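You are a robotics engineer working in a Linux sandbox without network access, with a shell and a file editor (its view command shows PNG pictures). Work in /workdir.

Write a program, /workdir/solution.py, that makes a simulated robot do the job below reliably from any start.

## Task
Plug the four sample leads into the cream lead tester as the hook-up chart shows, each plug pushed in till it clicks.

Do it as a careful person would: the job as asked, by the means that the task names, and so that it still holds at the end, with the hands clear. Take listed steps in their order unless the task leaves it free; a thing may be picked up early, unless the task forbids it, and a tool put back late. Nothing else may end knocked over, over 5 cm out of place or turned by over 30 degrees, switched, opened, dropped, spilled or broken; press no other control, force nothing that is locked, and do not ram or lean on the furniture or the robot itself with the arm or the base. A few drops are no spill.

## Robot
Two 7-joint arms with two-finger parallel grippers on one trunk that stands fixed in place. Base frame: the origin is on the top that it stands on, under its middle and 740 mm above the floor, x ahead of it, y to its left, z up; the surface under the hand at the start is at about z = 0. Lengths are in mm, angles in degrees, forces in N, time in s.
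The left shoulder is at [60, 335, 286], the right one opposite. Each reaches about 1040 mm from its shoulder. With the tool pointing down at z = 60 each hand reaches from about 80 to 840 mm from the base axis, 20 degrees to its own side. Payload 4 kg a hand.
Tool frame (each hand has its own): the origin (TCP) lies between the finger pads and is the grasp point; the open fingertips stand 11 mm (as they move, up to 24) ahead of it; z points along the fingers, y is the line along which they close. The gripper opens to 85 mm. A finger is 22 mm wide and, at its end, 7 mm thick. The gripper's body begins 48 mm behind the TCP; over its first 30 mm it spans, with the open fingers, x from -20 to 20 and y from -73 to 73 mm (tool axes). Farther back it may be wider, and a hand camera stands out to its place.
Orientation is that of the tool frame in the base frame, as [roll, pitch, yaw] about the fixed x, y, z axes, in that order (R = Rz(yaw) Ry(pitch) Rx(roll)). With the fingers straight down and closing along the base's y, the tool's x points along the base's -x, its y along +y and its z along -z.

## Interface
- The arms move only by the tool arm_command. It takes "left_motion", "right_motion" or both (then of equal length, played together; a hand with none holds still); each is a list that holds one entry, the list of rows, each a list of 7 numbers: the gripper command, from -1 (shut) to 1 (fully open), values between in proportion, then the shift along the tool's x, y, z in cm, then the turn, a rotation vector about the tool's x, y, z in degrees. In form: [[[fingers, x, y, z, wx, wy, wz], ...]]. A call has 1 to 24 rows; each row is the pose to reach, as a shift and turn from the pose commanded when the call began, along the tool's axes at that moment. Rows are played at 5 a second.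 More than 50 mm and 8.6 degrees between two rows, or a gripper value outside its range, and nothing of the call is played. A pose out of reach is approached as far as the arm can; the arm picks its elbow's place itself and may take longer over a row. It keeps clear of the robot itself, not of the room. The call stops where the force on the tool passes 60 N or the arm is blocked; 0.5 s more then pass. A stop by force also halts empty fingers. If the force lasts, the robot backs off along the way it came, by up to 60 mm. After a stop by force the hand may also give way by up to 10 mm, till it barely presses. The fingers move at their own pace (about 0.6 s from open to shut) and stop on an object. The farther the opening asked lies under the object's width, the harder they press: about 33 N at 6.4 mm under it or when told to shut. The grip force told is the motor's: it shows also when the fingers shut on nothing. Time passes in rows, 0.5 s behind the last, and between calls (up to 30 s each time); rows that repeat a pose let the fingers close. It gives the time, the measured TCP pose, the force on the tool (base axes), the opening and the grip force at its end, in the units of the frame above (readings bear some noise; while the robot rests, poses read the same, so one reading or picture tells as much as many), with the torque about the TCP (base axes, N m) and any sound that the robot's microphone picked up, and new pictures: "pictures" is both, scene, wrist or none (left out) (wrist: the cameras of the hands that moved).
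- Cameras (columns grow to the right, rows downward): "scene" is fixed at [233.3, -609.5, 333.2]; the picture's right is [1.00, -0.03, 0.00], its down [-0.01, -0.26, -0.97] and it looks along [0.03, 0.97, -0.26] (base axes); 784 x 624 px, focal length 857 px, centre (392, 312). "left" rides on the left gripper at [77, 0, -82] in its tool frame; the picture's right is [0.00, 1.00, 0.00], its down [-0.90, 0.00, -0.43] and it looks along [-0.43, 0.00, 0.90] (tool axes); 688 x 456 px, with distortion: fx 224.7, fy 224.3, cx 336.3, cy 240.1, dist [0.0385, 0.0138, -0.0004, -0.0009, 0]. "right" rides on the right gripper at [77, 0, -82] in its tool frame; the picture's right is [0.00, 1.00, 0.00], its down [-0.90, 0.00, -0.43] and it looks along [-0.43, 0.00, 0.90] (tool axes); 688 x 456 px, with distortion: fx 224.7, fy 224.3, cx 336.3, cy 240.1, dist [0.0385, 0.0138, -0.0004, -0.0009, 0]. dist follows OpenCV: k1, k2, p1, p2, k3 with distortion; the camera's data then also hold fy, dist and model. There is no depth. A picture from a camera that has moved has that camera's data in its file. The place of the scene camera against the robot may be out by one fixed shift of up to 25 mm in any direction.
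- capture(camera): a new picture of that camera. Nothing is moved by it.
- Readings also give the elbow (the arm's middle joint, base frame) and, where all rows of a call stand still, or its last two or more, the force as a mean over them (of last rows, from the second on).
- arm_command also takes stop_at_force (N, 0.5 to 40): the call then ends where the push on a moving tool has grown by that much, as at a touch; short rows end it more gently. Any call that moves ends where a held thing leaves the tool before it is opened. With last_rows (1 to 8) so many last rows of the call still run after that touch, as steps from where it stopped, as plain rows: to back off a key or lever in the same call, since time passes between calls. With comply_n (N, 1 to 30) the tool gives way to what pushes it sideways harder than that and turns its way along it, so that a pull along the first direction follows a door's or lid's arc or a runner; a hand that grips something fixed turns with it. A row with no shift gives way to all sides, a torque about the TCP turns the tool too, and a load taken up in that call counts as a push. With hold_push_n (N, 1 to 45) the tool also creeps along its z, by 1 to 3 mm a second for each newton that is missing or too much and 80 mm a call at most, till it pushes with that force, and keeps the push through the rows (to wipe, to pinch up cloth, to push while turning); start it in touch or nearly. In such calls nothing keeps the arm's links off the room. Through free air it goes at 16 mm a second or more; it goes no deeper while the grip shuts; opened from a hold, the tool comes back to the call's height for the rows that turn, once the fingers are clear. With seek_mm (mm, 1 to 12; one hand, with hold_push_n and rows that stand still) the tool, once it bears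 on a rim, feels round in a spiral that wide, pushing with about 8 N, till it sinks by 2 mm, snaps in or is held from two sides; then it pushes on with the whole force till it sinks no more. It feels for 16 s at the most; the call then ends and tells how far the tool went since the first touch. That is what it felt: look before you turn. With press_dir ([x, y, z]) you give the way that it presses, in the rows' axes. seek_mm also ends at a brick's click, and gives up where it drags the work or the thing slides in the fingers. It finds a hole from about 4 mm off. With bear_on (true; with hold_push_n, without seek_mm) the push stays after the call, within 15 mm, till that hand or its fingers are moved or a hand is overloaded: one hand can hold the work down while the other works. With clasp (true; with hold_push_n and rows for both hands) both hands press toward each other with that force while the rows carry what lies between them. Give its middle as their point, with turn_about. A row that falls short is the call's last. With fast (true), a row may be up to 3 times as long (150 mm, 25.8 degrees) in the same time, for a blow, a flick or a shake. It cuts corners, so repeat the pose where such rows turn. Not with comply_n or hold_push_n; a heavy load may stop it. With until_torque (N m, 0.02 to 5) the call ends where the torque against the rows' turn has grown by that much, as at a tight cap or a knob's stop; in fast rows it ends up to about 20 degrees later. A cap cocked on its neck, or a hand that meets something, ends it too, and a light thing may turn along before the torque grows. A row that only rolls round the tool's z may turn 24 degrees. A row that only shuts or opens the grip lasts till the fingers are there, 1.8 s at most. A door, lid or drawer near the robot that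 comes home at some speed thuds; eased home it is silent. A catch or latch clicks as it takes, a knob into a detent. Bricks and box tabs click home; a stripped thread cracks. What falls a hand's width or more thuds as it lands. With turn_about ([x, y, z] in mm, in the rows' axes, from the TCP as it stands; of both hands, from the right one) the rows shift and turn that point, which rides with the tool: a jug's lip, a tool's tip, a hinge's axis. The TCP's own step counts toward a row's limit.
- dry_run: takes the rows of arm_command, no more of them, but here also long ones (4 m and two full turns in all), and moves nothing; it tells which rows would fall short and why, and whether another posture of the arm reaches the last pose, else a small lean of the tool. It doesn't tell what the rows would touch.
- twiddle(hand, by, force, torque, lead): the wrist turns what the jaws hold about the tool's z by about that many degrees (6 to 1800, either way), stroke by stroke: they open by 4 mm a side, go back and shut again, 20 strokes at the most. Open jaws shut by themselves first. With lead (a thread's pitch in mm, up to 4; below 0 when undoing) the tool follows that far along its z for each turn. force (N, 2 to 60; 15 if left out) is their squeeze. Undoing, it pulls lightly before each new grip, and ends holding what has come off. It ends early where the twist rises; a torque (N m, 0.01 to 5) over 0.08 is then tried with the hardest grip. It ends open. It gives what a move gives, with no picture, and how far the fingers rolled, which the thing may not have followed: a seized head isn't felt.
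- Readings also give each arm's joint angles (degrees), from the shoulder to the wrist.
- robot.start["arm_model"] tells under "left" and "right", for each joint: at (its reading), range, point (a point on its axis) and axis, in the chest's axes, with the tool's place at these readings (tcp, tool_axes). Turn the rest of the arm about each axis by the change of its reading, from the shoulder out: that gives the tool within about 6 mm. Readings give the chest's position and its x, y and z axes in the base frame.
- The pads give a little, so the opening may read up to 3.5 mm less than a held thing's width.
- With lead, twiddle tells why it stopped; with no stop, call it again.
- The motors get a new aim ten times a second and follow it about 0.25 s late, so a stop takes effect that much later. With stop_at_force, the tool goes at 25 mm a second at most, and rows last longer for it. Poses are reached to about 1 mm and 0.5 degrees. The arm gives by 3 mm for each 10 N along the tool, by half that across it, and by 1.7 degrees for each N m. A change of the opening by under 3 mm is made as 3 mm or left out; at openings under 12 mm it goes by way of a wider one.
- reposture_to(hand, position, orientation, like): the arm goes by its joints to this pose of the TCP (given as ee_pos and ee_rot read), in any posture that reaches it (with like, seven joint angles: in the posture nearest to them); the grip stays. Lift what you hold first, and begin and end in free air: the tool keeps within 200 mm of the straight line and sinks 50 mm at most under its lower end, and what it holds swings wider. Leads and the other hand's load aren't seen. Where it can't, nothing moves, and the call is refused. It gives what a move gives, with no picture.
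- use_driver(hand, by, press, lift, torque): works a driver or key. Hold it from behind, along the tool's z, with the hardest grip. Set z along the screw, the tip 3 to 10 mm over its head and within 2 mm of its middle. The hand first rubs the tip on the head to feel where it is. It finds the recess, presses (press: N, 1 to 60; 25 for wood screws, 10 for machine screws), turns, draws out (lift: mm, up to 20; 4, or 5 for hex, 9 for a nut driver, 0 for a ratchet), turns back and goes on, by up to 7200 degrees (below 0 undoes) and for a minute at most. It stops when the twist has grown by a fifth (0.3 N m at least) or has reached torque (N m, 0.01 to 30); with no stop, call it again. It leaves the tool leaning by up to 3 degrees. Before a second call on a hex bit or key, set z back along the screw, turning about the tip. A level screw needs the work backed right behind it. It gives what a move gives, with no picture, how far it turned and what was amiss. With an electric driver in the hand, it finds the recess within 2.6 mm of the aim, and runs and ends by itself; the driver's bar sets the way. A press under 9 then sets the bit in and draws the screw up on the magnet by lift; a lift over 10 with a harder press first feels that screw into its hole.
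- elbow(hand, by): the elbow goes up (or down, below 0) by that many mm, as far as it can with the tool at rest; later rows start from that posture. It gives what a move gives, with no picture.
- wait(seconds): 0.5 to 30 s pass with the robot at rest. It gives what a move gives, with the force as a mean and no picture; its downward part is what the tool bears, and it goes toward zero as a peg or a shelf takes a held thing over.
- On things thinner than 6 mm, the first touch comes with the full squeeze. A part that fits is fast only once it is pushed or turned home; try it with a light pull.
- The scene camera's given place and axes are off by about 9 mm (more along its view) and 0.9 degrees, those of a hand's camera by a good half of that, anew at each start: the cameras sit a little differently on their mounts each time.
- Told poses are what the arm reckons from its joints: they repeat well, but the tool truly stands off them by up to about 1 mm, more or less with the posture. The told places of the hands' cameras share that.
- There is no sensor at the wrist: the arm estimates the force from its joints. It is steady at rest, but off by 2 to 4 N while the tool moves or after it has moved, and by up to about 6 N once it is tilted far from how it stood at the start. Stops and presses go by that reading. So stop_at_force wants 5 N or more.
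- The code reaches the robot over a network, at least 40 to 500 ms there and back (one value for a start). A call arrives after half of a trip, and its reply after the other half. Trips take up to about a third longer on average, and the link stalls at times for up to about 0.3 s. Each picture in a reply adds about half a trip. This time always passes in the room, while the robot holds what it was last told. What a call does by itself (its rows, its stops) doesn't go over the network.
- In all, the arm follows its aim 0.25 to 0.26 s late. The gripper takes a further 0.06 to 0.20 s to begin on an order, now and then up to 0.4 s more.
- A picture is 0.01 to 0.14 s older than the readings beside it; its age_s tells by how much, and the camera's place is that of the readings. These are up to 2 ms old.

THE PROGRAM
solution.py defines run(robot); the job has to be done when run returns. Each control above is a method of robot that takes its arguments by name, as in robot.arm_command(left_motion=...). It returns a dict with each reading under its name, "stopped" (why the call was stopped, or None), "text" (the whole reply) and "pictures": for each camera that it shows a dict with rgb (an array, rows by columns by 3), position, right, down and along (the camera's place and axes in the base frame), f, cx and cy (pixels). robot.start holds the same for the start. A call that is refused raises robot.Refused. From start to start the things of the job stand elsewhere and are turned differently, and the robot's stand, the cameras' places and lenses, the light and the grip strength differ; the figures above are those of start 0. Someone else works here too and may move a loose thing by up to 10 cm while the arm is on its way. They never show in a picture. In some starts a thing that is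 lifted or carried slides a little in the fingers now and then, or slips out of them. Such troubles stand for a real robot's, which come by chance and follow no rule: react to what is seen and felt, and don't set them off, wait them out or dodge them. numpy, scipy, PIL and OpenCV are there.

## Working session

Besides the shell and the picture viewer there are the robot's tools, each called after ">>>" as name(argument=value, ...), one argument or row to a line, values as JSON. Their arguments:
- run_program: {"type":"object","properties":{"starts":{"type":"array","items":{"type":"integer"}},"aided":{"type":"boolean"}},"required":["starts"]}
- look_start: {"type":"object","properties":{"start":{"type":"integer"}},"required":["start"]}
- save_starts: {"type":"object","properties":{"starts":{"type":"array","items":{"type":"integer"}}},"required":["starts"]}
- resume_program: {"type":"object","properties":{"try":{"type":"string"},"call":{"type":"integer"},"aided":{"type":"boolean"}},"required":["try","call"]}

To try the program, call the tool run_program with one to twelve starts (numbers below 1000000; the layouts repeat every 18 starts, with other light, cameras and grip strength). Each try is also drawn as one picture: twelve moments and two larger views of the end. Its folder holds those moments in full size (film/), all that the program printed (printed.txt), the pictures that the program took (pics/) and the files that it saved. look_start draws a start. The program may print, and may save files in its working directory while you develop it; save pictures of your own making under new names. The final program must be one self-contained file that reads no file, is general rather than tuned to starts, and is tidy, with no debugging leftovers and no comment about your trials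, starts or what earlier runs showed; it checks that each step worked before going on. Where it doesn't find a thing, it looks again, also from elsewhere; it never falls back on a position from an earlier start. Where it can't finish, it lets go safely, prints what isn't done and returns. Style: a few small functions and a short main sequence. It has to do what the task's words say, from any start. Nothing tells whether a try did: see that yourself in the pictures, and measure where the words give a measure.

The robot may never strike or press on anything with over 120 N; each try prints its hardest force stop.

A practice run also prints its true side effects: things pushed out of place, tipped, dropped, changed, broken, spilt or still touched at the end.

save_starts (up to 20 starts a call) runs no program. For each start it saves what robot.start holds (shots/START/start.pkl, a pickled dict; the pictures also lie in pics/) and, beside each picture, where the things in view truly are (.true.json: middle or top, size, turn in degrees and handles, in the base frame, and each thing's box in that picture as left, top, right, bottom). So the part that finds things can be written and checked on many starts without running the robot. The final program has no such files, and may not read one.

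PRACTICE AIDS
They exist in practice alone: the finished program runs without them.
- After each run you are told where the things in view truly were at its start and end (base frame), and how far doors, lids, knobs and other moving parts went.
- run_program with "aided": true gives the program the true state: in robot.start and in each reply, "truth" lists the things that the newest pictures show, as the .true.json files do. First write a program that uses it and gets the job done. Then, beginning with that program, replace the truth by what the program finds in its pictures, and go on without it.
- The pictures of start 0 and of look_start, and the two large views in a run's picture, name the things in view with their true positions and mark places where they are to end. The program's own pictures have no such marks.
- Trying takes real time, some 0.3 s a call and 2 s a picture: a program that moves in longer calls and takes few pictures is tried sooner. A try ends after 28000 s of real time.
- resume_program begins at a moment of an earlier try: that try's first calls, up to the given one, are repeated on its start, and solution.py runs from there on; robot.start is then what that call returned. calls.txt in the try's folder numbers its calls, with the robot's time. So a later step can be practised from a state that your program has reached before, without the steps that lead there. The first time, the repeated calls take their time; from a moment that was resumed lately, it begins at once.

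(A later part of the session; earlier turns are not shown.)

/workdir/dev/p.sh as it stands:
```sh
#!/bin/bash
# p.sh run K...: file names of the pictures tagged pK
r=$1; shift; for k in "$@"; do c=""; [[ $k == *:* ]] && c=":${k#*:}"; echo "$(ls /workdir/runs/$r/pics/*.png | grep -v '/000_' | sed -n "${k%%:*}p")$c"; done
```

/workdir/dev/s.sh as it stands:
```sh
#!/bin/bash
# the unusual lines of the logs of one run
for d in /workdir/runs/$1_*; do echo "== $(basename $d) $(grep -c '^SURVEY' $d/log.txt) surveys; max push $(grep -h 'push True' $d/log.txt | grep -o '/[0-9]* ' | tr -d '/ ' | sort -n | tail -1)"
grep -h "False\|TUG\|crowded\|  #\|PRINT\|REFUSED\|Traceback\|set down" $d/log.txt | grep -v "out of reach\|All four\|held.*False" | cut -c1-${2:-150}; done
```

```bash
cd /workdir && cat src/45_plan.py src/50_steps.py
```

```text
# ---------------------------------------------------------------- planning

GRASP = np.array([-5.0, 0.0, 19.7])  # the TCP in the frame of a plug that it holds
TIP = 24.4  # how far the fingertips stand ahead of the TCP when they hold a plug
RAISED = 6.0  # this much above a grasp, the fingertips clear the leads and the fingers' links clear the plugs
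NARROW, WIDE = 20.0, 40.0  # the openings for the last step down, and for edging other plugs aside
CARRY_Z = 90.0  # at this height a held plug passes over seated ones and their leads


def cover_cost(point, sockets):
    """How much a lead that hangs between two sockets is in the way of a plug at this point."""
    ys = [SOCKET_Y[name] for name in sockets]
    tip = -30 - np.sqrt(max(140 ** 2 - (ys[0] - ys[1]) ** 2 / 4, 40 ** 2))
    loop = np.float32([[0, ys[0]], [-55, ys[0]], [tip, np.mean(ys)], [-55, ys[1]], [0, ys[1]]])
    inside = cv2.pointPolygonTest(loop, point[:2].tolist(), True)
    return float(ramp(abs(inside), 45, 10)) + 0.3 * (inside > 0)


def next_colour(chart, points):
    """The lead to begin with, so that finished leads hang least over plugs that still wait."""
    def cost(order):
        return sum(cover_cost(point, chart[early])
                   for early, late in itertools.combinations(order, 2) for point in points[late])
    return min(itertools.permutations(points), key=cost)[0]


def first_move_cost(point, partner, name):
    """A lead's first move should spread its two ends: else the partner is twisted over or dragged off."""
    spread = (SOCKET_Y[name] - partner[1]) * np.sign(point[1] - partner[1])
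    distance = np.hypot(SOCKET_Y[name] - partner[1], partner[0] + 10)
    crossing = (point[1] > partner[1]) != name.isdigit()
    return max(130 - spread, 0) + max(distance - 200, 0) + 40 * crossing


def next_move(job, plugs):
    """The plug to take next and its socket."""
    free = {colour: [name for name in names if name not in job.seated] for colour, names in job.chart.items()}
    loose = {colour: [plug for plug in plugs if plug.colour == colour][:len(free[colour])] for colour in COLOURS}
    ready = [colour for colour in COLOURS if loose[colour]]
    if not ready:
        raise Trouble("no loose plug is in view")
    ready = [colour for colour in ready if job.failures[colour] <= min(job.failures[other] for other in ready) + 1]
    points = {colour: [job.tester.into(plug.pose.at) for plug in loose[colour]] for colour in ready}
    begun = [colour for colour in ready if len(free[colour]) == 1]
    colour = begun[0] if begun else next_colour(job.chart, points)
    moves = [(first_move_cost(points[colour][index], points[colour][index - 1], name), index, name)
             for index in range(len(points[colour])) for name in free[colour]]
    _, index, name = min(moves)
    return loose[colour][index], name


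def gripper_gap(place, opening, points):
    """How far the gripper stays from the nearest of some points."""
    x, y, back = upright(place).into(points).T
    half_width = opening / 2 + np.interp(back, [-20, -19, 12, 15, 72], [7.5, 13.5, 13.5, 31, 54])
    half_depth = np.interp(back, [-4, -2, 18, 20, 76, 80], [11, 16, 16, 20, 20, 54])
    return np.max([abs(x) - half_depth, abs(y) - half_width, -TIP - back], 0).min(initial=99)


def obstacles(job, plug):
    """Points round a plug: on the tester and the seated plugs, and on the other loose plugs."""
    shape = np.concatenate([surface(box) for box in (BODY, NOSE, BOOT)])
    fixed = [job.tester.out(surface(TESTER)), *(seat(job.tester, name).out(shape) for name in job.seated)]
    loose = [np.zeros((0, 3)), *(other.pose.out(shape) for other in job.others)]
    return [points[np.linalg.norm((points - plug.pose.at)[:, :2], axis=1) < 150]
            for points in map(np.concatenate, (fixed, loose))]


def clutter(views, plug, course, others):
    """Points round a plug where the pictures leave room for other leads: on the bench, and hanging above it."""
    frame, heights = flat_pose(*plug.pose.at[:2], plug.pose.yaw), np.array([3.0, 8.0, *np.arange(15, 52, 3)])
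    layer = grid(frame.at, frame.axes[:, 1], frame.axes[:, 0], np.arange(-100, 101, 2.0), np.arange(-150, 81, 2.0))
    taken = np.ones((len(heights), *layer.shape[:2]), bool)
    grown = lambda mask: cv2.dilate(mask, None, iterations=2)
    for view in views:
        bodies = grown(sum(view.silhouette(each.pose, (BODY, NOSE)) for each in (plug, *others))) > 0
        tail = grown(view.silhouette(plug.pose, [BOOT - [[25, 0, 2], [0, 0, 0]]])
                     + sum(view.silhouette(pose, [BOOT + [15, 0, 0]]) for pose in course)) > 0
        foreign = sum(view.shades[colour] for colour in COLOURS[:3] if colour != plug.colour)
        empty = np.where(bodies, 1 - foreign, view.shades["bare"] + tail * grown(view.shades[plug.colour]))
        taken &= [view.sample(empty, layer + z * UP) < 0.5 for z in heights]
    return layer[taken[:2].any(0)], layer[taken[2:].any(0)]


def area_under(points, place, behind, ahead, half_width):
    """The square millimetres that clutter takes up of a rectangle round the fingertips."""
    x, y, _ = flat_pose(*upright(place).out([0, 0, -TIP])[:2], place[3]).into(points).T
    return 4.0 * ((x >= -behind) & (x <= ahead) & (abs(y) <= half_width)).sum()


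@dataclass
class Grasp:
    cost: float
    place: np.ndarray
    opening: float  # on the way in
    square: bool  # on the plug's body, fit for plugging in; any other grasp serves to move the plug
    way: list = None  # the places that lead to just above it
    crowded: bool = False  # other plugs have to be edged aside


def over_bench(place, offset, opening):
    """The place shifted in its own axes, and drawn back till the fingertips clear the bench."""
    frame = upright(place)
    tips = frame.out(offset + corners([[-11, -opening / 2 - 7, -TIP], [11, opening / 2 + 7, 0]]))
    return place_at(frame.out(offset + UP * max(1.2 - tips[:, 2].min(), 0) / frame.axes[2, 2]), *place[3:])


def possible_grasps(plug, course):
    """Where the fingers could shut on a plug or on its lead, with a cost for being off the best place."""
    yaw, pitch, roll = plug.pose.angles
    roll = wrap(2 * roll) / 2
    roll = roll if abs(roll) < 62 else roll - 90 * np.sign(roll)
    for tilt, back, (aside, opening) in itertools.product((0, -12, 12), (0, -3, 3),
                                                          ((0, 27), (-2, 27), (2, 27), (0, 22))):
        place = place_at(plug.pose.at, yaw, -pitch, np.clip(roll + tilt, -22, 22))
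        cost = 3 * (abs(tilt) + abs(back) + abs(aside)) + 2 * (27 - opening)
        yield Grasp(cost, over_bench(place, GRASP + [back, aside, 0], NARROW), opening, True)
    for (index, pose), askew in itertools.product(enumerate(course), (0, -28, 28)):
        place = place_at([*pose.at[:2], TIP + 0.7], pose.yaw + askew)
        yield Grasp(70 + 6 * index + 0.5 * abs(askew), place, NARROW, False)


def ways_in(grasp, hanging, skim):
    """Ways down where nothing hangs and in from there, pushing leads aside, each with its cost."""
    raised, ahead = moved(grasp.place, RAISED * UP), turn("z", grasp.place[3])
    for x, y in itertools.product((0, -12, -24, -36, -48, 14, 28, 42), (0, -12, 12, -24, 24, -36, 36, -48, 48)):
        down = moved(raised, ahead @ [x, 0, 0])
        entry = at_height(moved(down, ahead @ [0, y, 0]), max(skim, down[2]))
        cost = 0.5 * abs(x) + 0.7 * abs(y) + 2 * area_under(hanging, entry, 15, 27, grasp.opening / 2 + 9)
        yield cost, [entry, at_height(down, entry[2]), down, raised]


def plan_grasp(job, views, plug):
    """The best grasp that the gripper has room for, away from places that were tried in vain."""
    course = lead_course(views, plug)
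    (lying, hanging), (fixed, loose) = clutter(views, plug, course, job.others), obstacles(job, plug)
    fits = lambda place, opening: gripper_gap(place, opening, fixed) > 3 and gripper_gap(place, opening, loose) > 1
    grasps = []
    for grasp in possible_grasps(plug, course):
        raised = moved(grasp.place, RAISED * UP)
        grasp.crowded = gripper_gap(grasp.place, NARROW, loose) < 2
        if fits(raised, grasp.opening) and min(gripper_gap(grasp.place, NARROW, fixed),
                                               gripper_gap(raised, WIDE, fixed) if grasp.crowded else 9) > 3:
            grasp.cost += (12 * grasp.crowded + 0.4 * area_under(lying, grasp.place, 12, 12, NARROW / 2 + 9)
                           + sum(120 * ramp(np.linalg.norm((grasp.place - tried)[:2]), 14, 7) for tried in job.tried))
            grasps.append(grasp)
    grasps.sort(key=lambda grasp: grasp.cost)
    chosen = [grasp for grasp in grasps if grasp.square][:12] + [grasp for grasp in grasps if not grasp.square][:12]
    skim = plug.pose.out(corners(BODY))[:, 2].max() + 2 + TIP
    options = [(grasp.cost + cost, grasp, way) for grasp in chosen for cost, way in ways_in(grasp, hanging, skim)]
    for _, grasp, way in sorted(options, key=lambda option: option[0]):
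        legs = itertools.pairwise([moved(way[0], 40 * UP), *way])
        if all(fits(place, grasp.opening) for leg in legs for place in np.linspace(*leg, 5)):
            grasp.way = way
            return grasp
    raise Trouble(f"there is no room to take the {plug.colour} plug")


def free_spot(job, point):
    """A place on the bench near a point, but not at it, that is clear of plugs and of hanging leads."""
    start = job.tester.into(point)
    finished = [names for names in job.chart.values() if set(names) <= set(job.seated)]

    def cost(spot):
        way = (spot - start)[:2]
        return (abs(way[0]) + 1.5 * abs(way[1]) + 5 * max(28 - np.linalg.norm(way), 0)
                + sum(5 * max(48 - np.linalg.norm(spot - job.tester.into(other.pose.at)), 0) for other in job.others)
                + sum(50 * cover_cost(spot, names) for names in finished))
    spots = [np.array([x, y, 6.0]) for x in range(-115, -60, 10) for y in range(-210, 211, 10)]
    return job.tester.out(min(spots, key=cost))


def carry_path(job, start, end, colour):
    """From a grasp to a socket: back from the tester, then across, low as long as no seated lead is near."""
    tester = job.tester
    behind = lambda place: moved(place, tester.axes[:, 0] * min(-70 - tester.into(place[:3])[0], 0))
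    seated_ys = [SOCKET_Y[name] for name in job.seated]
    path, z = [], CARRY_Z if colour in job.seated.values() else start[2]
    for place in [*np.linspace(start, behind(start), 4), *np.linspace(behind(start), behind(end), 12)[1:]]:
        if seated_ys and min(seated_ys) - 65 < tester.into(place[:3])[1] < max(seated_ys) + 65:
            z = CARRY_Z
        path.append(at_height(place, max(z, place[2])))
    return path + [at_height(end, path[-1][2]), end]


# ---------------------------------------------------------------- the steps of the job

LOOKOUTS = [(310, 0), (260, 150), (260, -150), (380, 0), (250, 0)]  # points from above which the tester is sought


class Job:
    """The hands, and what is known of the tester, the chart and the plugs."""

    def __init__(self, robot):
        self.hands = [Hand(robot, side) for side in ("left", "right")]
        self.worker = self.tester = self.labels = self.chart = None
        self.seated, self.proud = {}, {}  # by socket: the colour of its plug, and how far that is short of home
        self.others, self.tried = [], []  # the loose plugs beside the one in work, and grasps that came to nothing
        self.failures = Counter()

    def in_front(self, x, y, z, yaw=0.0, lean=0.0, roll=0.0):
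        """A place given in the tester's frame."""
        return place_at(self.tester.out([x, y, z]), self.tester.yaw + yaw, lean, roll)

    def call_in(self, hand):
        if hand is not self.worker:
            if self.worker:
                self.worker.park()
            self.worker = hand
            hand.come_in()

    def missing(self):
        return [name for name in SOCKET_Y if name not in self.seated or name in self.proud]


def first_success(step, choices):
    """The result of a step with the first choice for which it works."""
    for choice in choices[:-1]:
        with suppress(Trouble):
            return step(*choice)
    return step(*choices[-1])


def locate_tester(job, x, y):
    """The tester's rough pose, from high above a point."""
    rough = find_tester(job.worker.look_from(place_at([x, y, 280], 0, 25)))
    if not rough:
        raise Trouble("the tester is not in view")
    job.tester = rough


def calibrate(job, x, y):
    """Find the tester, and the true place of the working hand's camera, from several views of the sockets."""
    hand, away = job.worker, job.worker.outward
    locate_tester(job, x, y)
    places = [(-25, 0, 135, 0, 25), (-25, -away * 20, 125, away * 35, 20), (-70, -away * 50, 125, away * 75, 0),
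              (-25, -away * 90, 125, 0, 0), (-25, away * 40, 125, 0, 0), (0, 0, 160, 0, 12)]
    views = [hand.look_from(job.in_front(*place)) for place in places]
    job.tester, hand.mount = fit_tester(views, job.tester, socket_frames(), rough=True, calibrate=True)
    job.labels = top_labels(View(views[-1].picture, hand.mount), job.tester)


def look_at_chart(job, y, yaw, lean):
    job.chart = read_chart(job.worker.look_from(job.in_front(0, y, 250, yaw, lean)), job.tester, job.labels)


def prepare(job):
    """Bring both arms into their postures, calibrate both cameras and read the chart."""
    for hand in sorted(job.hands, key=lambda hand: -hand.outward * hand.place[1]):
        hand.park()
    for hand in job.hands:
        job.call_in(hand)
        first_success(partial(calibrate, job), LOOKOUTS)
    first_success(partial(look_at_chart, job), [(0, 0, 60), (0, 15, 66), (0, -15, 66), (80, 0, 55), (-80, 0, 55)])


def refind_tester(job, x, y):
    locate_tester(job, x, y)
    view = job.worker.look_from(job.in_front(0, 0, 160, 0, 12))
    job.tester, _ = fit_tester([view], job.tester, job.labels, rough=True)


def overview(job):
    """Two pictures of the bench before the tester; they bring the tester's pose up to date."""
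    views = [job.worker.look_from(job.in_front(-45, y * job.worker.outward, 190)) for y in (110, -110)]
    job.tester, _ = fit_tester(views, job.tester, job.labels)
    return views


def survey(job):
    """Check the seated plugs and list the loose ones; while some are missing, look from further places."""
    try:
        views = overview(job)
    except Trouble:
        first_success(partial(refind_tester, job), LOOKOUTS)
        views = overview(job)
    gaps = {name: seat_gap(views, job.tester, name) for name in job.seated}
    job.seated = {name: colour for name, colour in job.seated.items() if gaps[name] is not None}
    job.proud = {name: gaps[name] for name in job.seated if gaps[name] >= 2}
    found = [plug for view in views for plug in loose_plugs(view, job.tester, job.seated)]
    for x, y, yaw in ((0, -240, -15), (0, 240, 15), (-10, 0, 0), (-110, 0, 0)):
        counts = Counter([plug.colour for plug in distinct(found) if plug.score > 0.8] + list(job.seated.values()))
        if min(counts[colour] for colour in COLOURS) >= 2:
            break
        found += loose_plugs(job.worker.look_from(job.in_front(x, y, 190, yaw)), job.tester, job.seated)
    return distinct(found)


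def inspect(job, plug):
    """A close look at a plug from either side and from right above."""
    flat, views = flat_pose(*plug.pose.at[:2], plug.pose.yaw), []
    for x, y in ((60, -50), (60, 50), (-5, 0)):
        point = job.tester.into(flat.out([x, y, TRAVEL_Z]))
        point[0] = min(point[0], max(35, job.tester.into(flat.at)[0]))
        views.append(job.worker.look_from(place_at(job.tester.out(point), flat.yaw), 50))
    seen = measure_plug(views, job.tester, plug.pose)
    if seen.colour != plug.colour or seen.score < 0.5:
        raise Trouble(f"the {plug.colour} plug is not where it was seen")
    return seen, views


def pick(job, plug, grasp):
    """Take the plug and lift it a little. Returns its pose in the hand, and whether it is fit for plugging in."""
    hand = job.worker
    hand.opening = grasp.opening
    job.tried.append(grasp.place)
    hand.go(at_height(grasp.way[0], TRAVEL_Z), at_height(grasp.way[0], 100))
    hand.go(*grasp.way, stride=8, slack=3, stop_at_force=10)
    if grasp.crowded:
        hand.grip(WIDE)
    hand.grip(NARROW)
    hand.play([grasp.place] * 3)
    short = hand.actual[2] - grasp.place[2] > 2.2
    if short:
        hand.play([moved(hand.actual, UP)] * 2)
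    hand.grip(0)
    if not (9 if grasp.square else 1.5) < hand.width < 16.5:
        raise Trouble(f"the fingers shut to {hand.width} mm on the {plug.colour} plug")
    held = Pose(upright(hand.actual).into(plug.pose.at) * [1, not grasp.square, 1], np.eye(3))
    fit = grasp.square and not short and hand.width > 13.5
    hand.go(*[moved(place, 2 * UP) for place in grasp.way[::-1][:4 if fit else 1]], stride=8, stop_at_force=8)
    return held, fit


def let_go(hand):
    hand.grip(max(hand.opening, 25))
    hand.go(at_height(hand.place, max(hand.place[2], TRAVEL_Z)), stride=20, slack=30)


def set_down(job, held, tip_over=0):
    """Lay the held plug on a free spot; one on its narrow side is rolled over by tip_over."""
    hand = job.worker
    point = upright(hand.place).out(held.at)
    x, y, _ = (free_spot(job, point) - point) @ job.tester.axes
    back, across = (moved(hand.place, job.tester.axes @ shift) for shift in ([x, 0, 0], [x, y, 0]))
    with suppress(Trouble):
        hand.go(back, across, stride=8, stop_at_force=8)
    if tip_over:
        rolled = place_at([*upright(hand.place).out(held.at)[:2], 26], hand.place[3], roll=tip_over)
        rolled = moved(rolled, -upright(rolled).axes @ held.at)
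        hand.go(at_height(hand.place, TIP + 22), rolled, stop_at_force=10)
        hand.grip(30)
        hand.go(moved(hand.place, 30 * upright(hand.place).axes[:, 2]))
    else:
        with suppress(Trouble):
            hand.go(at_height(hand.place, TIP + 3), stride=8, stop_at_force=7)
    let_go(hand)


def facing(job, held, name, gap):
    """The tool's place that has the held plug's nose straight before a socket, gap short of the face."""
    return place_at(seat(job.tester, name, gap + np.ptp(NOSE[:, 0])).out(-held.at), job.tester.yaw)


def bear_down(hand):
    """Press on what lies just under the fingertips with about 40 N."""
    if not hand.play([moved(hand.place, -4 * row * UP) for row in range(1, 6)], stop_at_force=8)["stopped"]:
        raise Trouble("the helping hand found nothing to bear on")
    rest = hand.force[2]
    for _ in range(2):
        hand.play([moved(hand.place, -UP * np.clip(0.4 * (40 + rest - hand.force[2]), -5, 11))] * 3)
    if hand.force[2] - rest < 25:
        raise Trouble("the helping hand does not bear on the tester")


@contextmanager
def tester_held(job, name):
    """The other hand presses its fingertips on the tester's top, beside the working hand."""
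    helper, = [hand for hand in job.hands if hand is not job.worker]
    out = helper.outward
    touch = job.in_front(65, out * min(out * SOCKET_Y[name] + 90, 150), TOP + 7, roll=-35 * out)
    touch[:3] = upright(touch).out([0, 0, 27])
    clear = moved(touch, [0, out * 150, 110])
    helper.opening = 0
    try:
        helper.go(at_height(moved(clear, [0, out * 60, 0]), 330), clear, stride=48, slack=30)
        helper.go(moved(touch, [0, out * 12, 25]), touch, stride=25)
        bear_down(helper)
        yield
    finally:
        helper.go(moved(helper.actual, [0, 0, 8]), moved(helper.actual, [0, out * 8, 40]), clear, stride=25, slack=30)
        helper.park()


def aim(job, held, name, colour):
    """Check the plug in the hand, and correct the tester's pose by the socket, which shows between the fingers."""
    hand, frames = job.worker, socket_frames()
    view = hand.go(hand.place, picture=True)
    frame = upright(hand.actual)
    if boot_colour([view], Pose(frame.out(held.at), frame.axes))[0] != colour:
        raise Trouble(f"the plug in the hand is not the {colour} one")
    spots = spot_marks(view, job.tester, frames, least=0.6)
    if not spots:
        raise Trouble(f"socket {name} does not show in front of the plug")
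    mark = min(spots, key=lambda other: abs(SOCKET_Y[other] - SOCKET_Y[name]))
    point = job.tester.out(frames.point(mark))
    shift = least_squares(lambda xy: view.project(point + [*xy, 0]) - spots[mark], [0, 0]).x
    job.tester = Pose(job.tester.at + [*shift, 0], job.tester.axes)


def push(job, start):
    """Push the plug straight in from a place, in small steps that give way sideways; True if it clicks."""
    hand, axes = job.worker, job.tester.axes
    hand.go(start, stride=10, slack=12)
    rest, force = hand.force, np.zeros(3)
    for _ in range(16):
        target = moved(hand.place, axes @ [4.5, *(0.2 * force[1:])])
        target[3:] += 0.7 * (start - hand.actual)[3:]
        reply = hand.play([(hand.place + target) / 2, target, target, target])
        force, depth = (hand.force - rest) @ axes, (hand.actual - start)[:3] @ axes[:, 0] - 3
        if "snap" in reply["text"] or reply["stopped"] or force[0] < (-50 if depth > 2 else -14) or depth > 16:
            break
    easing = hand.play([(hand.place + hand.actual) / 2, hand.actual, hand.actual])
    return "snap" in reply["text"] + easing["text"]


def insert(job, held, name, colour):
    """With the tester held, push the plug in till it clicks, trying a little off the aim if it meets the rim."""
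    hand = job.worker
    with tester_held(job, name):
        hand.go(facing(job, held, name, 17), stride=6)
        aim(job, held, name, colour)
        job.seated[name] = colour
        for aside, up in ((0, 0), (0, 2), (0, -2), (0, 4), (1.8, 0.5), (-1.8, 0.5), (0, 6), (0, -4)):
            start = moved(facing(job, held, name, 3), job.tester.axes @ [0, aside, up])
            if push(job, start):
                break
            hand.go(start, stride=5, slack=12)
        else:
            hand.go(facing(job, held, name, 17), stride=5)
            raise Trouble(f"the {colour} plug did not click into socket {name}")
    hand.grip(24)
    hand.go(moved(hand.place, -3 * job.tester.axes[:, 0]), slack=12)
    let_go(hand)


def plug_in(job, plug, name):
    """Plug one end of a lead in or, if it lies badly for that, move it to where it can be taken well."""
    x, y, _ = job.tester.into(plug.pose.at)
    places = [place_at(job.tester.out([before, y, 0]), plug.pose.yaw) for before in (x, min(x, -110) if x > -50 else x)]
    job.call_in(min(job.hands, key=lambda hand: max(0.5, *map(hand.strain, places))
                    - 0.1 * (hand is job.worker) - 0.001 * hand.outward * SOCKET_Y[name]))
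    hand = job.worker
    plug, views = inspect(job, plug)
    grasp = plan_grasp(job, views, plug)
    held, fit = pick(job, plug, grasp)
    if not fit:
        on_side = grasp.square and hand.width < 13.5
        return set_down(job, held, 55 * on_side * (-1) ** len(job.tried))
    try:
        hand.go(*carry_path(job, hand.place, facing(job, held, name, 17), plug.colour), stride=8, stop_at_force=8)
        insert(job, held, name, plug.colour)
        job.tried.clear()
    except Trouble:
        if hand.opening == 0 and hand.width > 9:
            set_down(job, held)
        raise


def press_home(job, name):
    """Take a plug that stands out of its socket, and plug it in anew."""
    hand, held = job.worker, Pose(-GRASP, np.eye(3))
    place = place_at(seat(job.tester, name, job.proud[name]).out(GRASP), job.tester.yaw)
    hand.opening = 22
    hand.go(at_height(place, TRAVEL_Z))
    hand.go(place, stride=8, slack=3, stop_at_force=10)
    hand.grip(0)
    insert(job, held, name, job.seated[name])


def work(job):
    """Look and plug in, one plug at a time, till a look shows all eight at home."""
    for _ in range(32):
        colour = None
        try:
            plugs = survey(job)
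            if not job.missing() or job.failures.total() >= 14:
                return
            if job.proud:
                press_home(job, min(job.proud))
            else:
                plug, name = next_move(job, plugs)
                colour, job.others = plug.colour, [other for other in plugs if other is not plug]
                plug_in(job, plug, name)
        except Trouble as trouble:
            print(trouble)
            job.failures[colour] += 1
            let_go(job.worker)


def run(robot):
    job = Job(robot)
    try:
        prepare(job)
        work(job)
    except Trouble as trouble:
        print(trouble)
    if job.worker:
        with suppress(Trouble):
            let_go(job.worker)
            job.worker.park()
    missing = job.missing()
    print(f"Not done: no plug is home in socket {', '.join(missing)}." if missing else "All four leads are plugged in.")
```

```bash
cd /workdir && cat mk.sh dev/wrap.py 2>/dev/null || (ls; cat wrap.py); cat s.sh p.sh 2>/dev/null; ls; ls runs/015
```

```text
#!/bin/bash
# mk.sh [run call]: development build;  mk.sh final: the program alone
cd /workdir
if [ "$1" = final ]; then cat src/*.py > solution.py
else { cat src/*.py; echo; [ -n "$1" ] && echo "RESUME=('$1',$2)"; cat dev/wrap.py; } > solution.py; fi
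python3 -m py_compile solution.py && python3 -m pyflakes solution.py 2>/dev/null | head

# ---- development logging (not part of the final program)
import pickle,time,builtins,traceback,re,copy
np.set_printoptions(precision=1,suppress=True,linewidth=220)
LOG=open('log.txt','w'); REC=[]; SPY=None; STATES={}
RESUME=globals().get('RESUME')
def log(*a): builtins.print(*a,file=LOG,flush=True)
def brief(t): return re.sub(r'[;:] the commanded pose.*?(\)|$)',r'\1',str(t)).replace('the force on the tool changed by as much as was asked','touch').replace('stopped in ','')
def print(*a):
    a=[brief(x) for x in a]; log('PRINT',SPY.n if SPY else '',*a); builtins.print(*a)
class Spy:
    def __init__(s,r): s.r=r; s.start=r.start; s.Refused=r.Refused; s.truth=None; s.n=0; s.last=r.start; s.pics=[]
    def __getattr__(s,k):
        f=getattr(s.r,k)
        def g(**kw):
            try: out=f(**kw)
            except s.Refused as e: log('REFUSED',s.n,k,e); raise
            s.n+=1; s.last=out
            if out.get('pictures') and 'truth' in out: s.truth=out['truth']['things'] if isinstance(out['truth'],dict) else out['truth']
            for side,p in (out.get('pictures') or {}).items(): s.pics.append(0); p['tag']=f'p{len(s.pics)}'; p['truth']=[x for x in s.truth or [] if 'lead' in x['name']]
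            extra=[brief(l) for l in out['text'].split('\n') if not l.startswith(('left_','right_','chest','clock','right joints','left joints','stops so far','heard: snap'))]
            if kw.get('stop_at_force')==8 and len(kw.get('left_motion',kw.get('right_motion'))[0])==5 and out['stopped']: extra=[]
            if extra: log('      #',s.n,k[:4],str(extra)[:200])
            return out
        return g
def tplug(at):
    P=[x for x in SPY.truth or [] if 'plug' in x['name']]
    return min(P,key=lambda x:np.linalg.norm(at-np.array(x['centre']))) if P else None
def tstr(at):
    t=tplug(at)
    return f"TRUE {t['name'][:3]} {np.array(t['centre'])-at} yaw {wrap(t['yaw']+90):.0f} tilt {t['tilt']} {t.get('foot_top_z')}" if t else ''
def slim(v):
    p={k:x for k,x in v.picture.items() if k!='rgb'}; p['mount']=v.mount; return p
def hook(name,after):
    f=globals()[name]
    def g(*a,**k):
        r=f(*a,**k)
        try: after(r,*a,**k)
        except Exception: log(traceback.format_exc())
        return r
    globals()[name]=g
def P3(p): return (p.at,p.axes)
def state(job):
    return dict(tester=P3(job.tester),labels=job.labels.strip,chart=job.chart,seated=dict(job.seated),tried=list(job.tried),worker=job.worker.side,
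      others=[(P3(p.pose),p.colour) for p in job.others],hands=[(h.mount,h.opening,h.place.copy()) for h in job.hands])
def restore(job,S):
    job.tester=Pose(*S['tester']); job.labels=Marks(np.array([16.0,0.0,TOP]),np.array([1.0,0,0]),12,12,S['labels']); job.chart=S['chart']; job.seated=S['seated']; job.tried=S['tried']
    for h,(m,o,p) in zip(job.hands,S['hands']):
        h.mount,h.opening,h.place=m,o,p
        if h.side==S['worker']: job.worker=h
hook('calibrate',lambda r,job,*a: log('calib',SPY.n,job.worker.side,job.tester.out([45,0,0]),round(job.tester.yaw,1),job.worker.mount,[x['centre'] for x in SPY.truth or [] if 'tester' in x['name']]))
hook('look_at_chart',lambda r,job,*a: log('chart',SPY.n,' '.join(c[0]+''.join(n) for c,n in job.chart.items())))
hook('loose_plugs',lambda r,view,tester,seated: REC.append(('loose',slim(view),P3(tester),dict(seated))))
_survey=survey
def survey(job):
    STATES[SPY.n]=state(job); n=SPY.n; r=_survey(job)
    log('SURVEY',n,f"p{len(SPY.pics)} {SPY.last['clock']:.0f}s",job.tester.at[:2],round(job.tester.yaw,1),''.join(sorted(job.seated)),job.proud or '',' '.join(f"{p.colour[0]}({job.tester.into(p.pose.at)[0]:.0f},{job.tester.into(p.pose.at)[1]:.0f},{p.pose.yaw:.0f}{'|%d'%(p.score*100) if p.score<.9 else ''})" for p in r))
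    return r
hook('next_move',lambda r,job,plugs: log(' move',r[0].colour,job.tester.into(r[0].pose.at)[:2],'->',r[1]))
def _m(r,views,tester,guess):
    REC.append(('measure',[slim(v) for v in views],P3(guess),P3(tester)))
    log('  inspect',views[0].picture['tag'],r.colour,round(float(r.score),2),'z%.1f'%r.pose.at[2],r.pose.angles,tstr(r.pose.out([-1,0,0])))
hook('measure_plug',_m)
_plan=plan_grasp
def plan_grasp(job,views,plug):
    REC.append(('grasp',[slim(v) for v in views],P3(plug.pose),plug.colour,state(job)))
    g=_plan(job,views,plug); w=g.way
    log('  grasp',len([r for r in REC if r[0]=='grasp'])-1,job.worker.side[0],'SQ' if g.square else 'TUG','crowded'*int(g.crowded),'cost %.0f'%g.cost,plug.pose.into(g.place[:3]),g.place[3:],g.opening,'entry',((w[0]-w[-1])[:3]@turn('z',w[0][3]))[:2])
    return g
def _p(r,job,*a):
    if not r[1]: log('  held',SPY.n,r[0].at,r[1],job.worker.width)
hook('pick',_p)
hook('set_down',lambda r,job,held,*a: log('  set down',SPY.n,job.tester.into(job.worker.place[:3])[:2],a))
_spot=spot_marks
def spot_marks(view,tester,marks,least=.74):
    r=_spot(view,tester,marks,least); globals()['LASTVIEW']=view; return r
_aim=aim
def aim(job,held,name,colour):
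    h=job.worker; old=job.tester; go=h.go; V=[]
    def g(*a,**k): V.append(go(*a,**k)); return V[-1]
    h.go=g
    try: _aim(job,held,name,colour)
    finally:
        del h.go
        if V:
            U=upright(h.actual); t=tplug(U.out(-GRASP)); view=V[0]
            REC.append(('aim',slim(view),h.actual.copy(),P3(held),P3(old),name,h.width))
            log('  in hand',view.picture['tag'],held.at,h.width,'aim',old.into(job.tester.at)[:2],*(('ERR',U.into(np.array(t['centre']))+[1,0,0]-held.at,'tilt',t['tilt'],t.get('foot_top_z')) if t else ()))
_push=push
def push(job,start):
    h=job.worker; play=h.play; steps=[]
    def p(*a,**k):
        r=play(*a,**k); steps.append(((h.actual-start)[:3]@job.tester.axes-[3,0,0],h.force@job.tester.axes)); return r
    h.play=p
    try: r=_push(job,start)
    finally: del h.play
    other=[x for x in job.hands if x is not h][0]
    log('  push',r,SPY.n,' '.join(f"{n[0]:.1f}/{steps[0][1][0]-f[0]:.0f}" for n,f in steps[1:-1]),'| yz',steps[-2][0][1:],'F',steps[-2][1][1:],'helper',SPY.last[other.side+'_contact_force'])
    return r
_prepare=prepare
def prepare(job):
    if RESUME: restore(job,pickle.load(open(f'/workdir/runs/{RESUME[0]}/states.pkl','rb'))[RESUME[1]]); SPY.n=RESUME[1]
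    else: _prepare(job)
_run=run
def run(robot):
    global SPY
    SPY=Spy(robot)
    try: _run(SPY)
    finally: pickle.dump(REC,open('rec.pkl','wb')); pickle.dump(STATES,open('states.pkl','wb'))
__pycache__
dev
mk.sh
pics
runs
shots
solution.py
src
src_old
start0
vls: cannot access 'runs/015': No such file or directory
```

```bash
cd /workdir && ls runs dev; cat dev/s.sh dev/p.sh; cat dev/m.py
```

```text
dev:
base.py
cam.py
draw.py
e1.py
e2.py
e3.py
e4.py
e5.py
e6.py
lay.py
log.py
m.py
mont.py
mounts.pkl
off.py
p.sh
s.sh
t1.py
t10.py
t11.py
t12.py
t13.py
t14.py
t15.py
t16.py
t17.py
t2.py
t3.py
t4.py
t5.py
t6.py
t7.py
t8.py
t9.py
wrap.py

runs:
002_start0
003_start0
004_start0
004_start13
004_start2
005_start0
006_start0
007_start0
008_start0
009_start0
009_start1
010_start1
010_start2
010_start3
010_start4
011_start3
012_start3
013_start4
014_start19
014_start20
014_start21
014_start22
015_start23
015_start24
015_start25
015_start26
015_start27
015_start37
#!/bin/bash
# the unusual lines of the logs of one run
for d in /workdir/runs/$1_*; do echo "== $(basename $d) $(grep -c '^SURVEY' $d/log.txt) surveys; max push $(grep -h 'push True' $d/log.txt | grep -o '/[0-9]* ' | tr -d '/ ' | sort -n | tail -1)"
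grep -h "False\|TUG\|crowded\|  #\|PRINT\|REFUSED\|Traceback\|set down" $d/log.txt | grep -v "out of reach\|All four\|held.*False" | cut -c1-${2:-150}; done
#!/bin/bash
# p.sh run K...: file names of the pictures tagged pK
r=$1; shift; for k in "$@"; do c=""; [[ $k == *:* ]] && c=":${k#*:}"; echo "$(ls /workdir/runs/$r/pics/*.png | grep -v '/000_' | sed -n "${k%%:*}p")$c"; done
import sys,cv2,numpy as np
out,cols,sc=sys.argv[1],int(sys.argv[2]),float(sys.argv[3])
ims=[]
for f in sys.argv[4:]:
    crop=None
    if ':' in f: f,c=f.split(':'); crop=list(map(int,c.split(',')))
    im=cv2.imread(f)
    if crop: im=im[crop[1]:crop[3],crop[0]:crop[2]]
    im=cv2.resize(im,None,fx=sc,fy=sc,interpolation=cv2.INTER_CUBIC if sc>1 else cv2.INTER_AREA)
    cv2.putText(im,f.split('/')[-1][:-4],(3,14),0,0.5,(0,0,255),1); ims.append(im)
h=max(i.shape[0] for i in ims);w=max(i.shape[1] for i in ims)
ims=[cv2.copyMakeBorder(i,0,h-i.shape[0],0,w-i.shape[1],0) for i in ims]
while len(ims)%cols: ims.append(np.zeros_like(ims[0]))
cv2.imwrite(out,np.vstack([np.hstack(ims[r:r+cols]) for r in range(0,len(ims),cols)]))
```

```bash
cd /workdir && cut -c1-230 runs/015_start25/log.txt | head -90
```

```text
calib 12 left [459.3 -50.9   0. ] 2.4 [-1.1  0.3 -3.1 -0.2 -0.1 -0.4] [[459.0, -49.0, 40.0]]
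calib 22 right [459.4 -49.8   0. ] 2.6 [-2.5 -1.2  2.3 -0.4  0.1 -0.1] [[459.0, -49.0, 40.0]]
chart 23 r2C y1A b4B w3D
SURVEY 23 p19 93s [414.3 -51.9] 2.6   y(-71,-19,-14) r(49,290,23) r(65,249,24) y(-59,24,-12) b(-66,101,-6) b(-59,145,-5) w(-154,-49,-2) w(-150,-5,-3|87) w(-186,-472,170|70) w(-67,-470,3|55)
 move yellow [-59.1  24.2] -> 1
  inspect p20 yellow 0.97 z6.0 [-13.2   0.   -0. ] TRUE yel [ 0.6  1.2 -0. ] yaw -14 tilt 90 [0.0, 12.0]
  grasp 0 l SQ  cost 0 [-5.   0.  19.7] [-13.2  -0.   -0. ] 27 entry [0. 0.]
  in hand p23 [  4.4  -0.  -19.8] 14.7 aim [ 0.5 -1. ] ERR [0.3 0.3 0.7] tilt 90 [40.0, 52.0]
  push True 55 1.1/3 2.7/8 4.0/13 5.1/17 9.1/18 | yz [ 1.3 -0.1] F [1.5 2.2] helper [-7.3, -11.1, 37.2]
      # 65 arm_ ['left hand out of reach, approached as far as the arm can: row 4 (row 4: joint 4 at its end (1 is at the shoulder); short by 15.0 mm and 2.0 degrees)']
SURVEY 62 p27 200s [414.2 -52.8] 2.4 1  r(49,291,22) r(64,249,25) b(-59,145,-3) y(-68,-15,-50) b(-66,100,-6) w(-154,-49,-3) w(-149,-5,-3) w(-189,-472,169|69) w(-65,-477,-1|58) b(-146,-256,-179|55)
 move yellow [-67.6 -15. ] -> A
  inspect p28 yellow 0.98 z6.0 [-49.9  -0.   -0. ] TRUE yel [ 0.1  0.6 -0. ] yaw -49 tilt 90 [0.0, 12.0]
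  grasp 1 r SQ  cost 0 [-5.  -0.  19.7] [-49.9   0.   -0. ] 27 entry [0. 0.]
  in hand p31 [  4.8   0.  -19.9] 14.7 aim [0.8 0.6] ERR [ 0.3  0.4 -0.2] tilt 90 [39.0, 51.0]
  push True 94 0.0/4 1.7/8 3.1/12 4.2/16 8.5/14 | yz [ 0.7 -0.2] F [-0.1  1.6] helper [-8.0, 7.4, 36.2]
SURVEY 101 p33 293s [414.5 -52. ] 2.6 1A  r(49,290,24) b(-66,101,-4) w(-154,-49,-3) w(-150,-4,-3) b(-59,145,-7) r(63,248,23)
 move white [-153.6  -48.8] -> D
  inspect p34 white 0.98 z6.0 [-2.8  0.   0. ] TRUE whi [ 0.5  1.1 -0. ] yaw -3 tilt 90 [0.0, 12.0]
  grasp 2 r SQ  cost 0 [-5.  -0.  19.7] [-2.8 -0.   0. ] 27 entry [0. 0.]
  in hand p37 [  5.4   0.  -19.7] 14.7 aim [-0.1  0.3] ERR [ 0.   0.5 -0.3] tilt 90 [39.0, 51.0]
  push True 129 0.3/1 2.7/6 4.0/11 6.9/14 9.3/17 | yz [0.2 0.1] F [2.6 0.8] helper [-8.6, 9.8, 35.4]
SURVEY 136 p41 390s [414.5 -52. ] 2.6 1AD  r(48,290,23) r(64,249,25) b(-66,101,-5) w(-126,-5,74) b(-59,145,-8) w(-183,-472,170|65) w(-66,-476,3|63)
 move white [-126.4   -4.8] -> 3
  inspect p42 white 0.92 z6.0 [74.4  0.   0. ] TRUE whi [-0.   2.2 -0. ] yaw 75 tilt 90 [0.0, 12.0]
  grasp 3 l SQ  cost 0 [-5.   0.  19.7] [74.4 -0.   0. ] 27 entry [-24.   0.]
  in hand p45 [  5.5   0.  -19.6] 14.7 aim [ 0.5 -1.2] ERR [1.  0.9 0.2] tilt 90 [39.0, 51.0]
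  push True 168 -0.4/2 1.6/7 3.2/12 7.2/12 | yz [ 1.4 -0.1] F [2.2 1.9] helper [-5.6, -7.5, 35.4]
      # 178 arm_ ['left hand out of reach, approached as far as the arm can: row 4 (row 4: joint 4 at its end (1 is at the shoulder); short by 18.0 mm and 2.0 degrees)']
SURVEY 175 p51 509s [414.5 -52.7] 2.4 13AD  r(48,291,23) r(64,249,25) b(-65,101,-7) y(-59,146,-9) w(-184,-472,170|68) w(-81,-110,-44|63) w(-103,2,-130|62) w(-65,-477,6|62)
 move black [-65.4 101.2] -> B
  inspect p52 black 0.98 z6.0 [-5.8  0.   0. ] TRUE bla [-0.3  1.3 -0. ] yaw -6 tilt 90 [0.0, 12.0]
  grasp 4 r SQ  cost 0 [-5.   0.  19.7] [-5.8 -0.   0. ] 27 entry [14. -0.]
  in hand p55 [  5.3   0.  -19.9] 14.7 aim [0.6 0.5] ERR [0.3 0.  0.1] tilt 90 [39.0, 51.0]
  push True 210 0.1/-0 1.9/5 3.4/10 4.5/16 8.6/16 | yz [0.6 0.1] F [2.6 1.3] helper [-8.7, 6.1, 36.7]
SURVEY 217 p59 617s [414.7 -52.1] 2.6 13ABD  r(48,290,23) r(64,249,24) b(-25,111,49) w(-185,-472,169|65) w(-67,-471,3|58)
 move black [-25.3 110.8] -> 4
  inspect p60 black 0.98 z6.0 [47.8  0.   0. ] TRUE bla [ 0.1  1.7 -0. ] yaw 48 tilt 90 [0.0, 12.0]
  grasp 5 l TUG  cost 94 [-55.9   1.7  19.1] [39.8  0.   0. ] 20.0 entry [-0. 12.]
  held 233 [ 55.5   5.2 -19.2] False 3.2
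  set down 237 [-106.    72.2] (0,)
      # 240 arm_ ['left hand out of reach, approached as far as the arm can: row 4 (row 4: joint 4 at its end (1 is at the shoulder); short by 17.0 mm and 2.0 degrees)']
SURVEY 237 p66 673s [414.4 -52.9] 2.4 13ABD  r(49,291,22) b(-63,103,52) r(64,249,25) w(-189,-472,168|72) b(-158,-269,88|59) w(-65,-471,2|59) w(-92,-96,134|55)
 move black [-63.3 103.2] -> 4
  inspect p67 black 0.98 z6.0 [52. -0.  0.] TRUE bla [ 0.2  2.3 -0. ] yaw 52 tilt 90 [0.0, 12.0]
  grasp 6 l SQ  cost 36 [-5.   4.8 22.6] [ 52.   0. -12.] 27 entry [-12.  -0.]
  in hand p70 [  4.7   0.  -23.5] 16.0 aim [ 0.6 -0.7] ERR [ 0.5  1.4 -0.1] tilt 90 [38.0, 53.0]
  push False 264 -0.3/4 -0.2/9 0.1/16 | yz [1.3 0.3] F [1.3 2.4] helper [-6.9, -9.2, 40.4]
  push False 270 -1.1/5 -1.1/10 -1.0/18 | yz [-0.5  0.2] F [1.1 2.7] helper [-6.5, -7.9, 39.3]
  push False 276 -1.2/6 -1.1/11 -0.9/16 | yz [-0.4  0.5] F [0.1 3. ] helper [-7.2, -7.5, 38.6]
  push False 282 -1.1/4 -0.9/11 -0.6/17 | yz [-0.   0.6] F [1.9 1.7] helper [-7.0, -7.6, 38.8]
  push False 288 0.3/3 0.5/9 0.8/17 | yz [-0.3  0.1] F [2.1 2.4] helper [-7.4, -8.1, 39.5]
  push False 294 -1.1/5 -1.0/11 -0.8/18 | yz [-0.2  0.6] F [2.4 1.7] helper [-5.3, -6.4, 38.7]
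  push False 300 -0.7/4 -0.6/10 -0.6/17 | yz [-0.4  0.9] F [2.  0.9] helper [-5.3, -6.5, 39.0]
  push False 306 -0.8/5 -0.6/12 -0.4/17 | yz [-0.5  0.8] F [1.7 4. ] helper [-5.4, -6.5, 39.0]
      # 313 arm_ ['row 7 (left hand): touch']
  set down 315 [-69.5  58.3] ()
PRINT 315 the black plug did not click into socket 4
SURVEY 317 p72 826s [414.4 -52.8] 2.3 13ABD  r(48,291,22) r(64,250,21) b(-64,52,33|82) b(-63,36,28|80)
 move black [-64.1  52.3] -> 4
  inspect p73 white 0.39 z10.2 [ 38.5   9.2 -11.1] TRUE bla [-6.4 -7.3 13.7] yaw 28 tilt 97 [14.0, 35.0]
PRINT 322 the black plug is not where it was seen
SURVEY 324 p77 844s [414.5 -53. ] 2.3 13ABD  r(48,291,22) r(64,250,21) b(-63,53,33|82) b(-63,36,28|82)
 move red [ 64.3 249.9] -> 2
  inspect p78 red 0.98 z6.0 [22.4 -0.  -0. ] TRUE red [-0.7  1.7 -0. ] yaw 23 tilt 90 [0.0, 12.0]
  grasp 7 l SQ  cost 0 [-5.   0.  19.7] [22.4  0.  -0. ] 27 entry [0. 0.]
  in hand p81 [  4.3   0.  -19.1] 14.7 aim [ 0.4 -0.1] ERR [0.1 0.5 0.4] tilt 90 [39.0, 51.0]
  push True 352 0.8/2 2.3/7 3.6/12 5.0/16 8.6/17 | yz [1.5 0. ] F [1.  1.3] helper [-7.7, -9.7, 38.8]
SURVEY 359 p83 940s [414.3 -53.3] 2.3 123ABD  r(-61,237,47) b(-63,52,33|83) b(-66,34,29|80) w(-106,1,-128|55)
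 move red [-60.7 237.5] -> C
  inspect p84 red 0.99 z6.0 [47.6  0.   0. ] TRUE red [-0.5  0.7 -0. ] yaw 47 tilt 90 [0.0, 12.0]
  grasp 8 r SQ  cost 0 [-5.  -0.  19.7] [47.6 -0.   0. ] 27 entry [0. 0.]
  in hand p87 [  4.8   0.  -20.2] 14.7 aim [1.  1.1] ERR [-0.   0.8 -0.1] tilt 90 [39.0, 51.0]
  push True 391 0.7/1 1.9/4 3.4/11 4.5/15 8.6/15 | yz [0.5 0.1] F [1.6 2.9] helper [-8.4, 6.7, 38.6]
SURVEY 398 p89 1044s [414.8 -52.1] 2.6 123ABCD  b(-62,51,37|80) r(-62,35,28|79)
 move black [-61.9  50.7] -> 4
  inspect p90 red 0.14 z6.0 [37.8 -0.   0. ] TRUE bla [-6.1 -7.8 18. ] yaw 28 tilt 98 [13.0, 34.0]
PRINT 403 the black plug is not where it was seen
SURVEY 405 p94 1062s [414.8 -52.2] 2.6 123ABCD  b(-62,51,37|81) r(-62,35,28|79)
 move black [-62.   50.8] -> 4
  inspect p95 red 0.21 z6.0 [40.2 -0.   0. ] TRUE bla [-6.1 -6.7 18. ] yaw 28 tilt 98 [13.0, 34.0]
PRINT 410 the black plug is not where it was seen
SURVEY 412 p99 1079s [414.8 -52.1] 2.5 123ABCD  b(-62,51,38|83) r(-62,35,28|80)
 move black [-61.6  51. ] -> 4
  inspect p100 red 0.16 z6.0 [39.5 -0.   0. ] TRUE bla [-5.9 -7.3 18. ] yaw 28 tilt 98 [13.0, 34.0]
PRINT 417 the black plug is not where it was seen
SURVEY 419 p104 1096s [414.7 -51.8] 2.6 123ABCD  b(-61,51,38|83) r(-62,35,28|80)
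 move black [-61.5  51.2] -> 4
  inspect p105 red 0.21 z6.0 [41.7 -0.   0. ] TRUE bla [-6.5 -6.8 18. ] yaw 28 tilt 98 [13.0, 34.0]
PRINT 424 the black plug is not where it was seen
```

```bash
cd /workdir && python3 dev/m.py v/a.png 3 0.9 $(dev/p.sh 015_start25 67 69 70 72 73 75)
```

```text
(no output)
```

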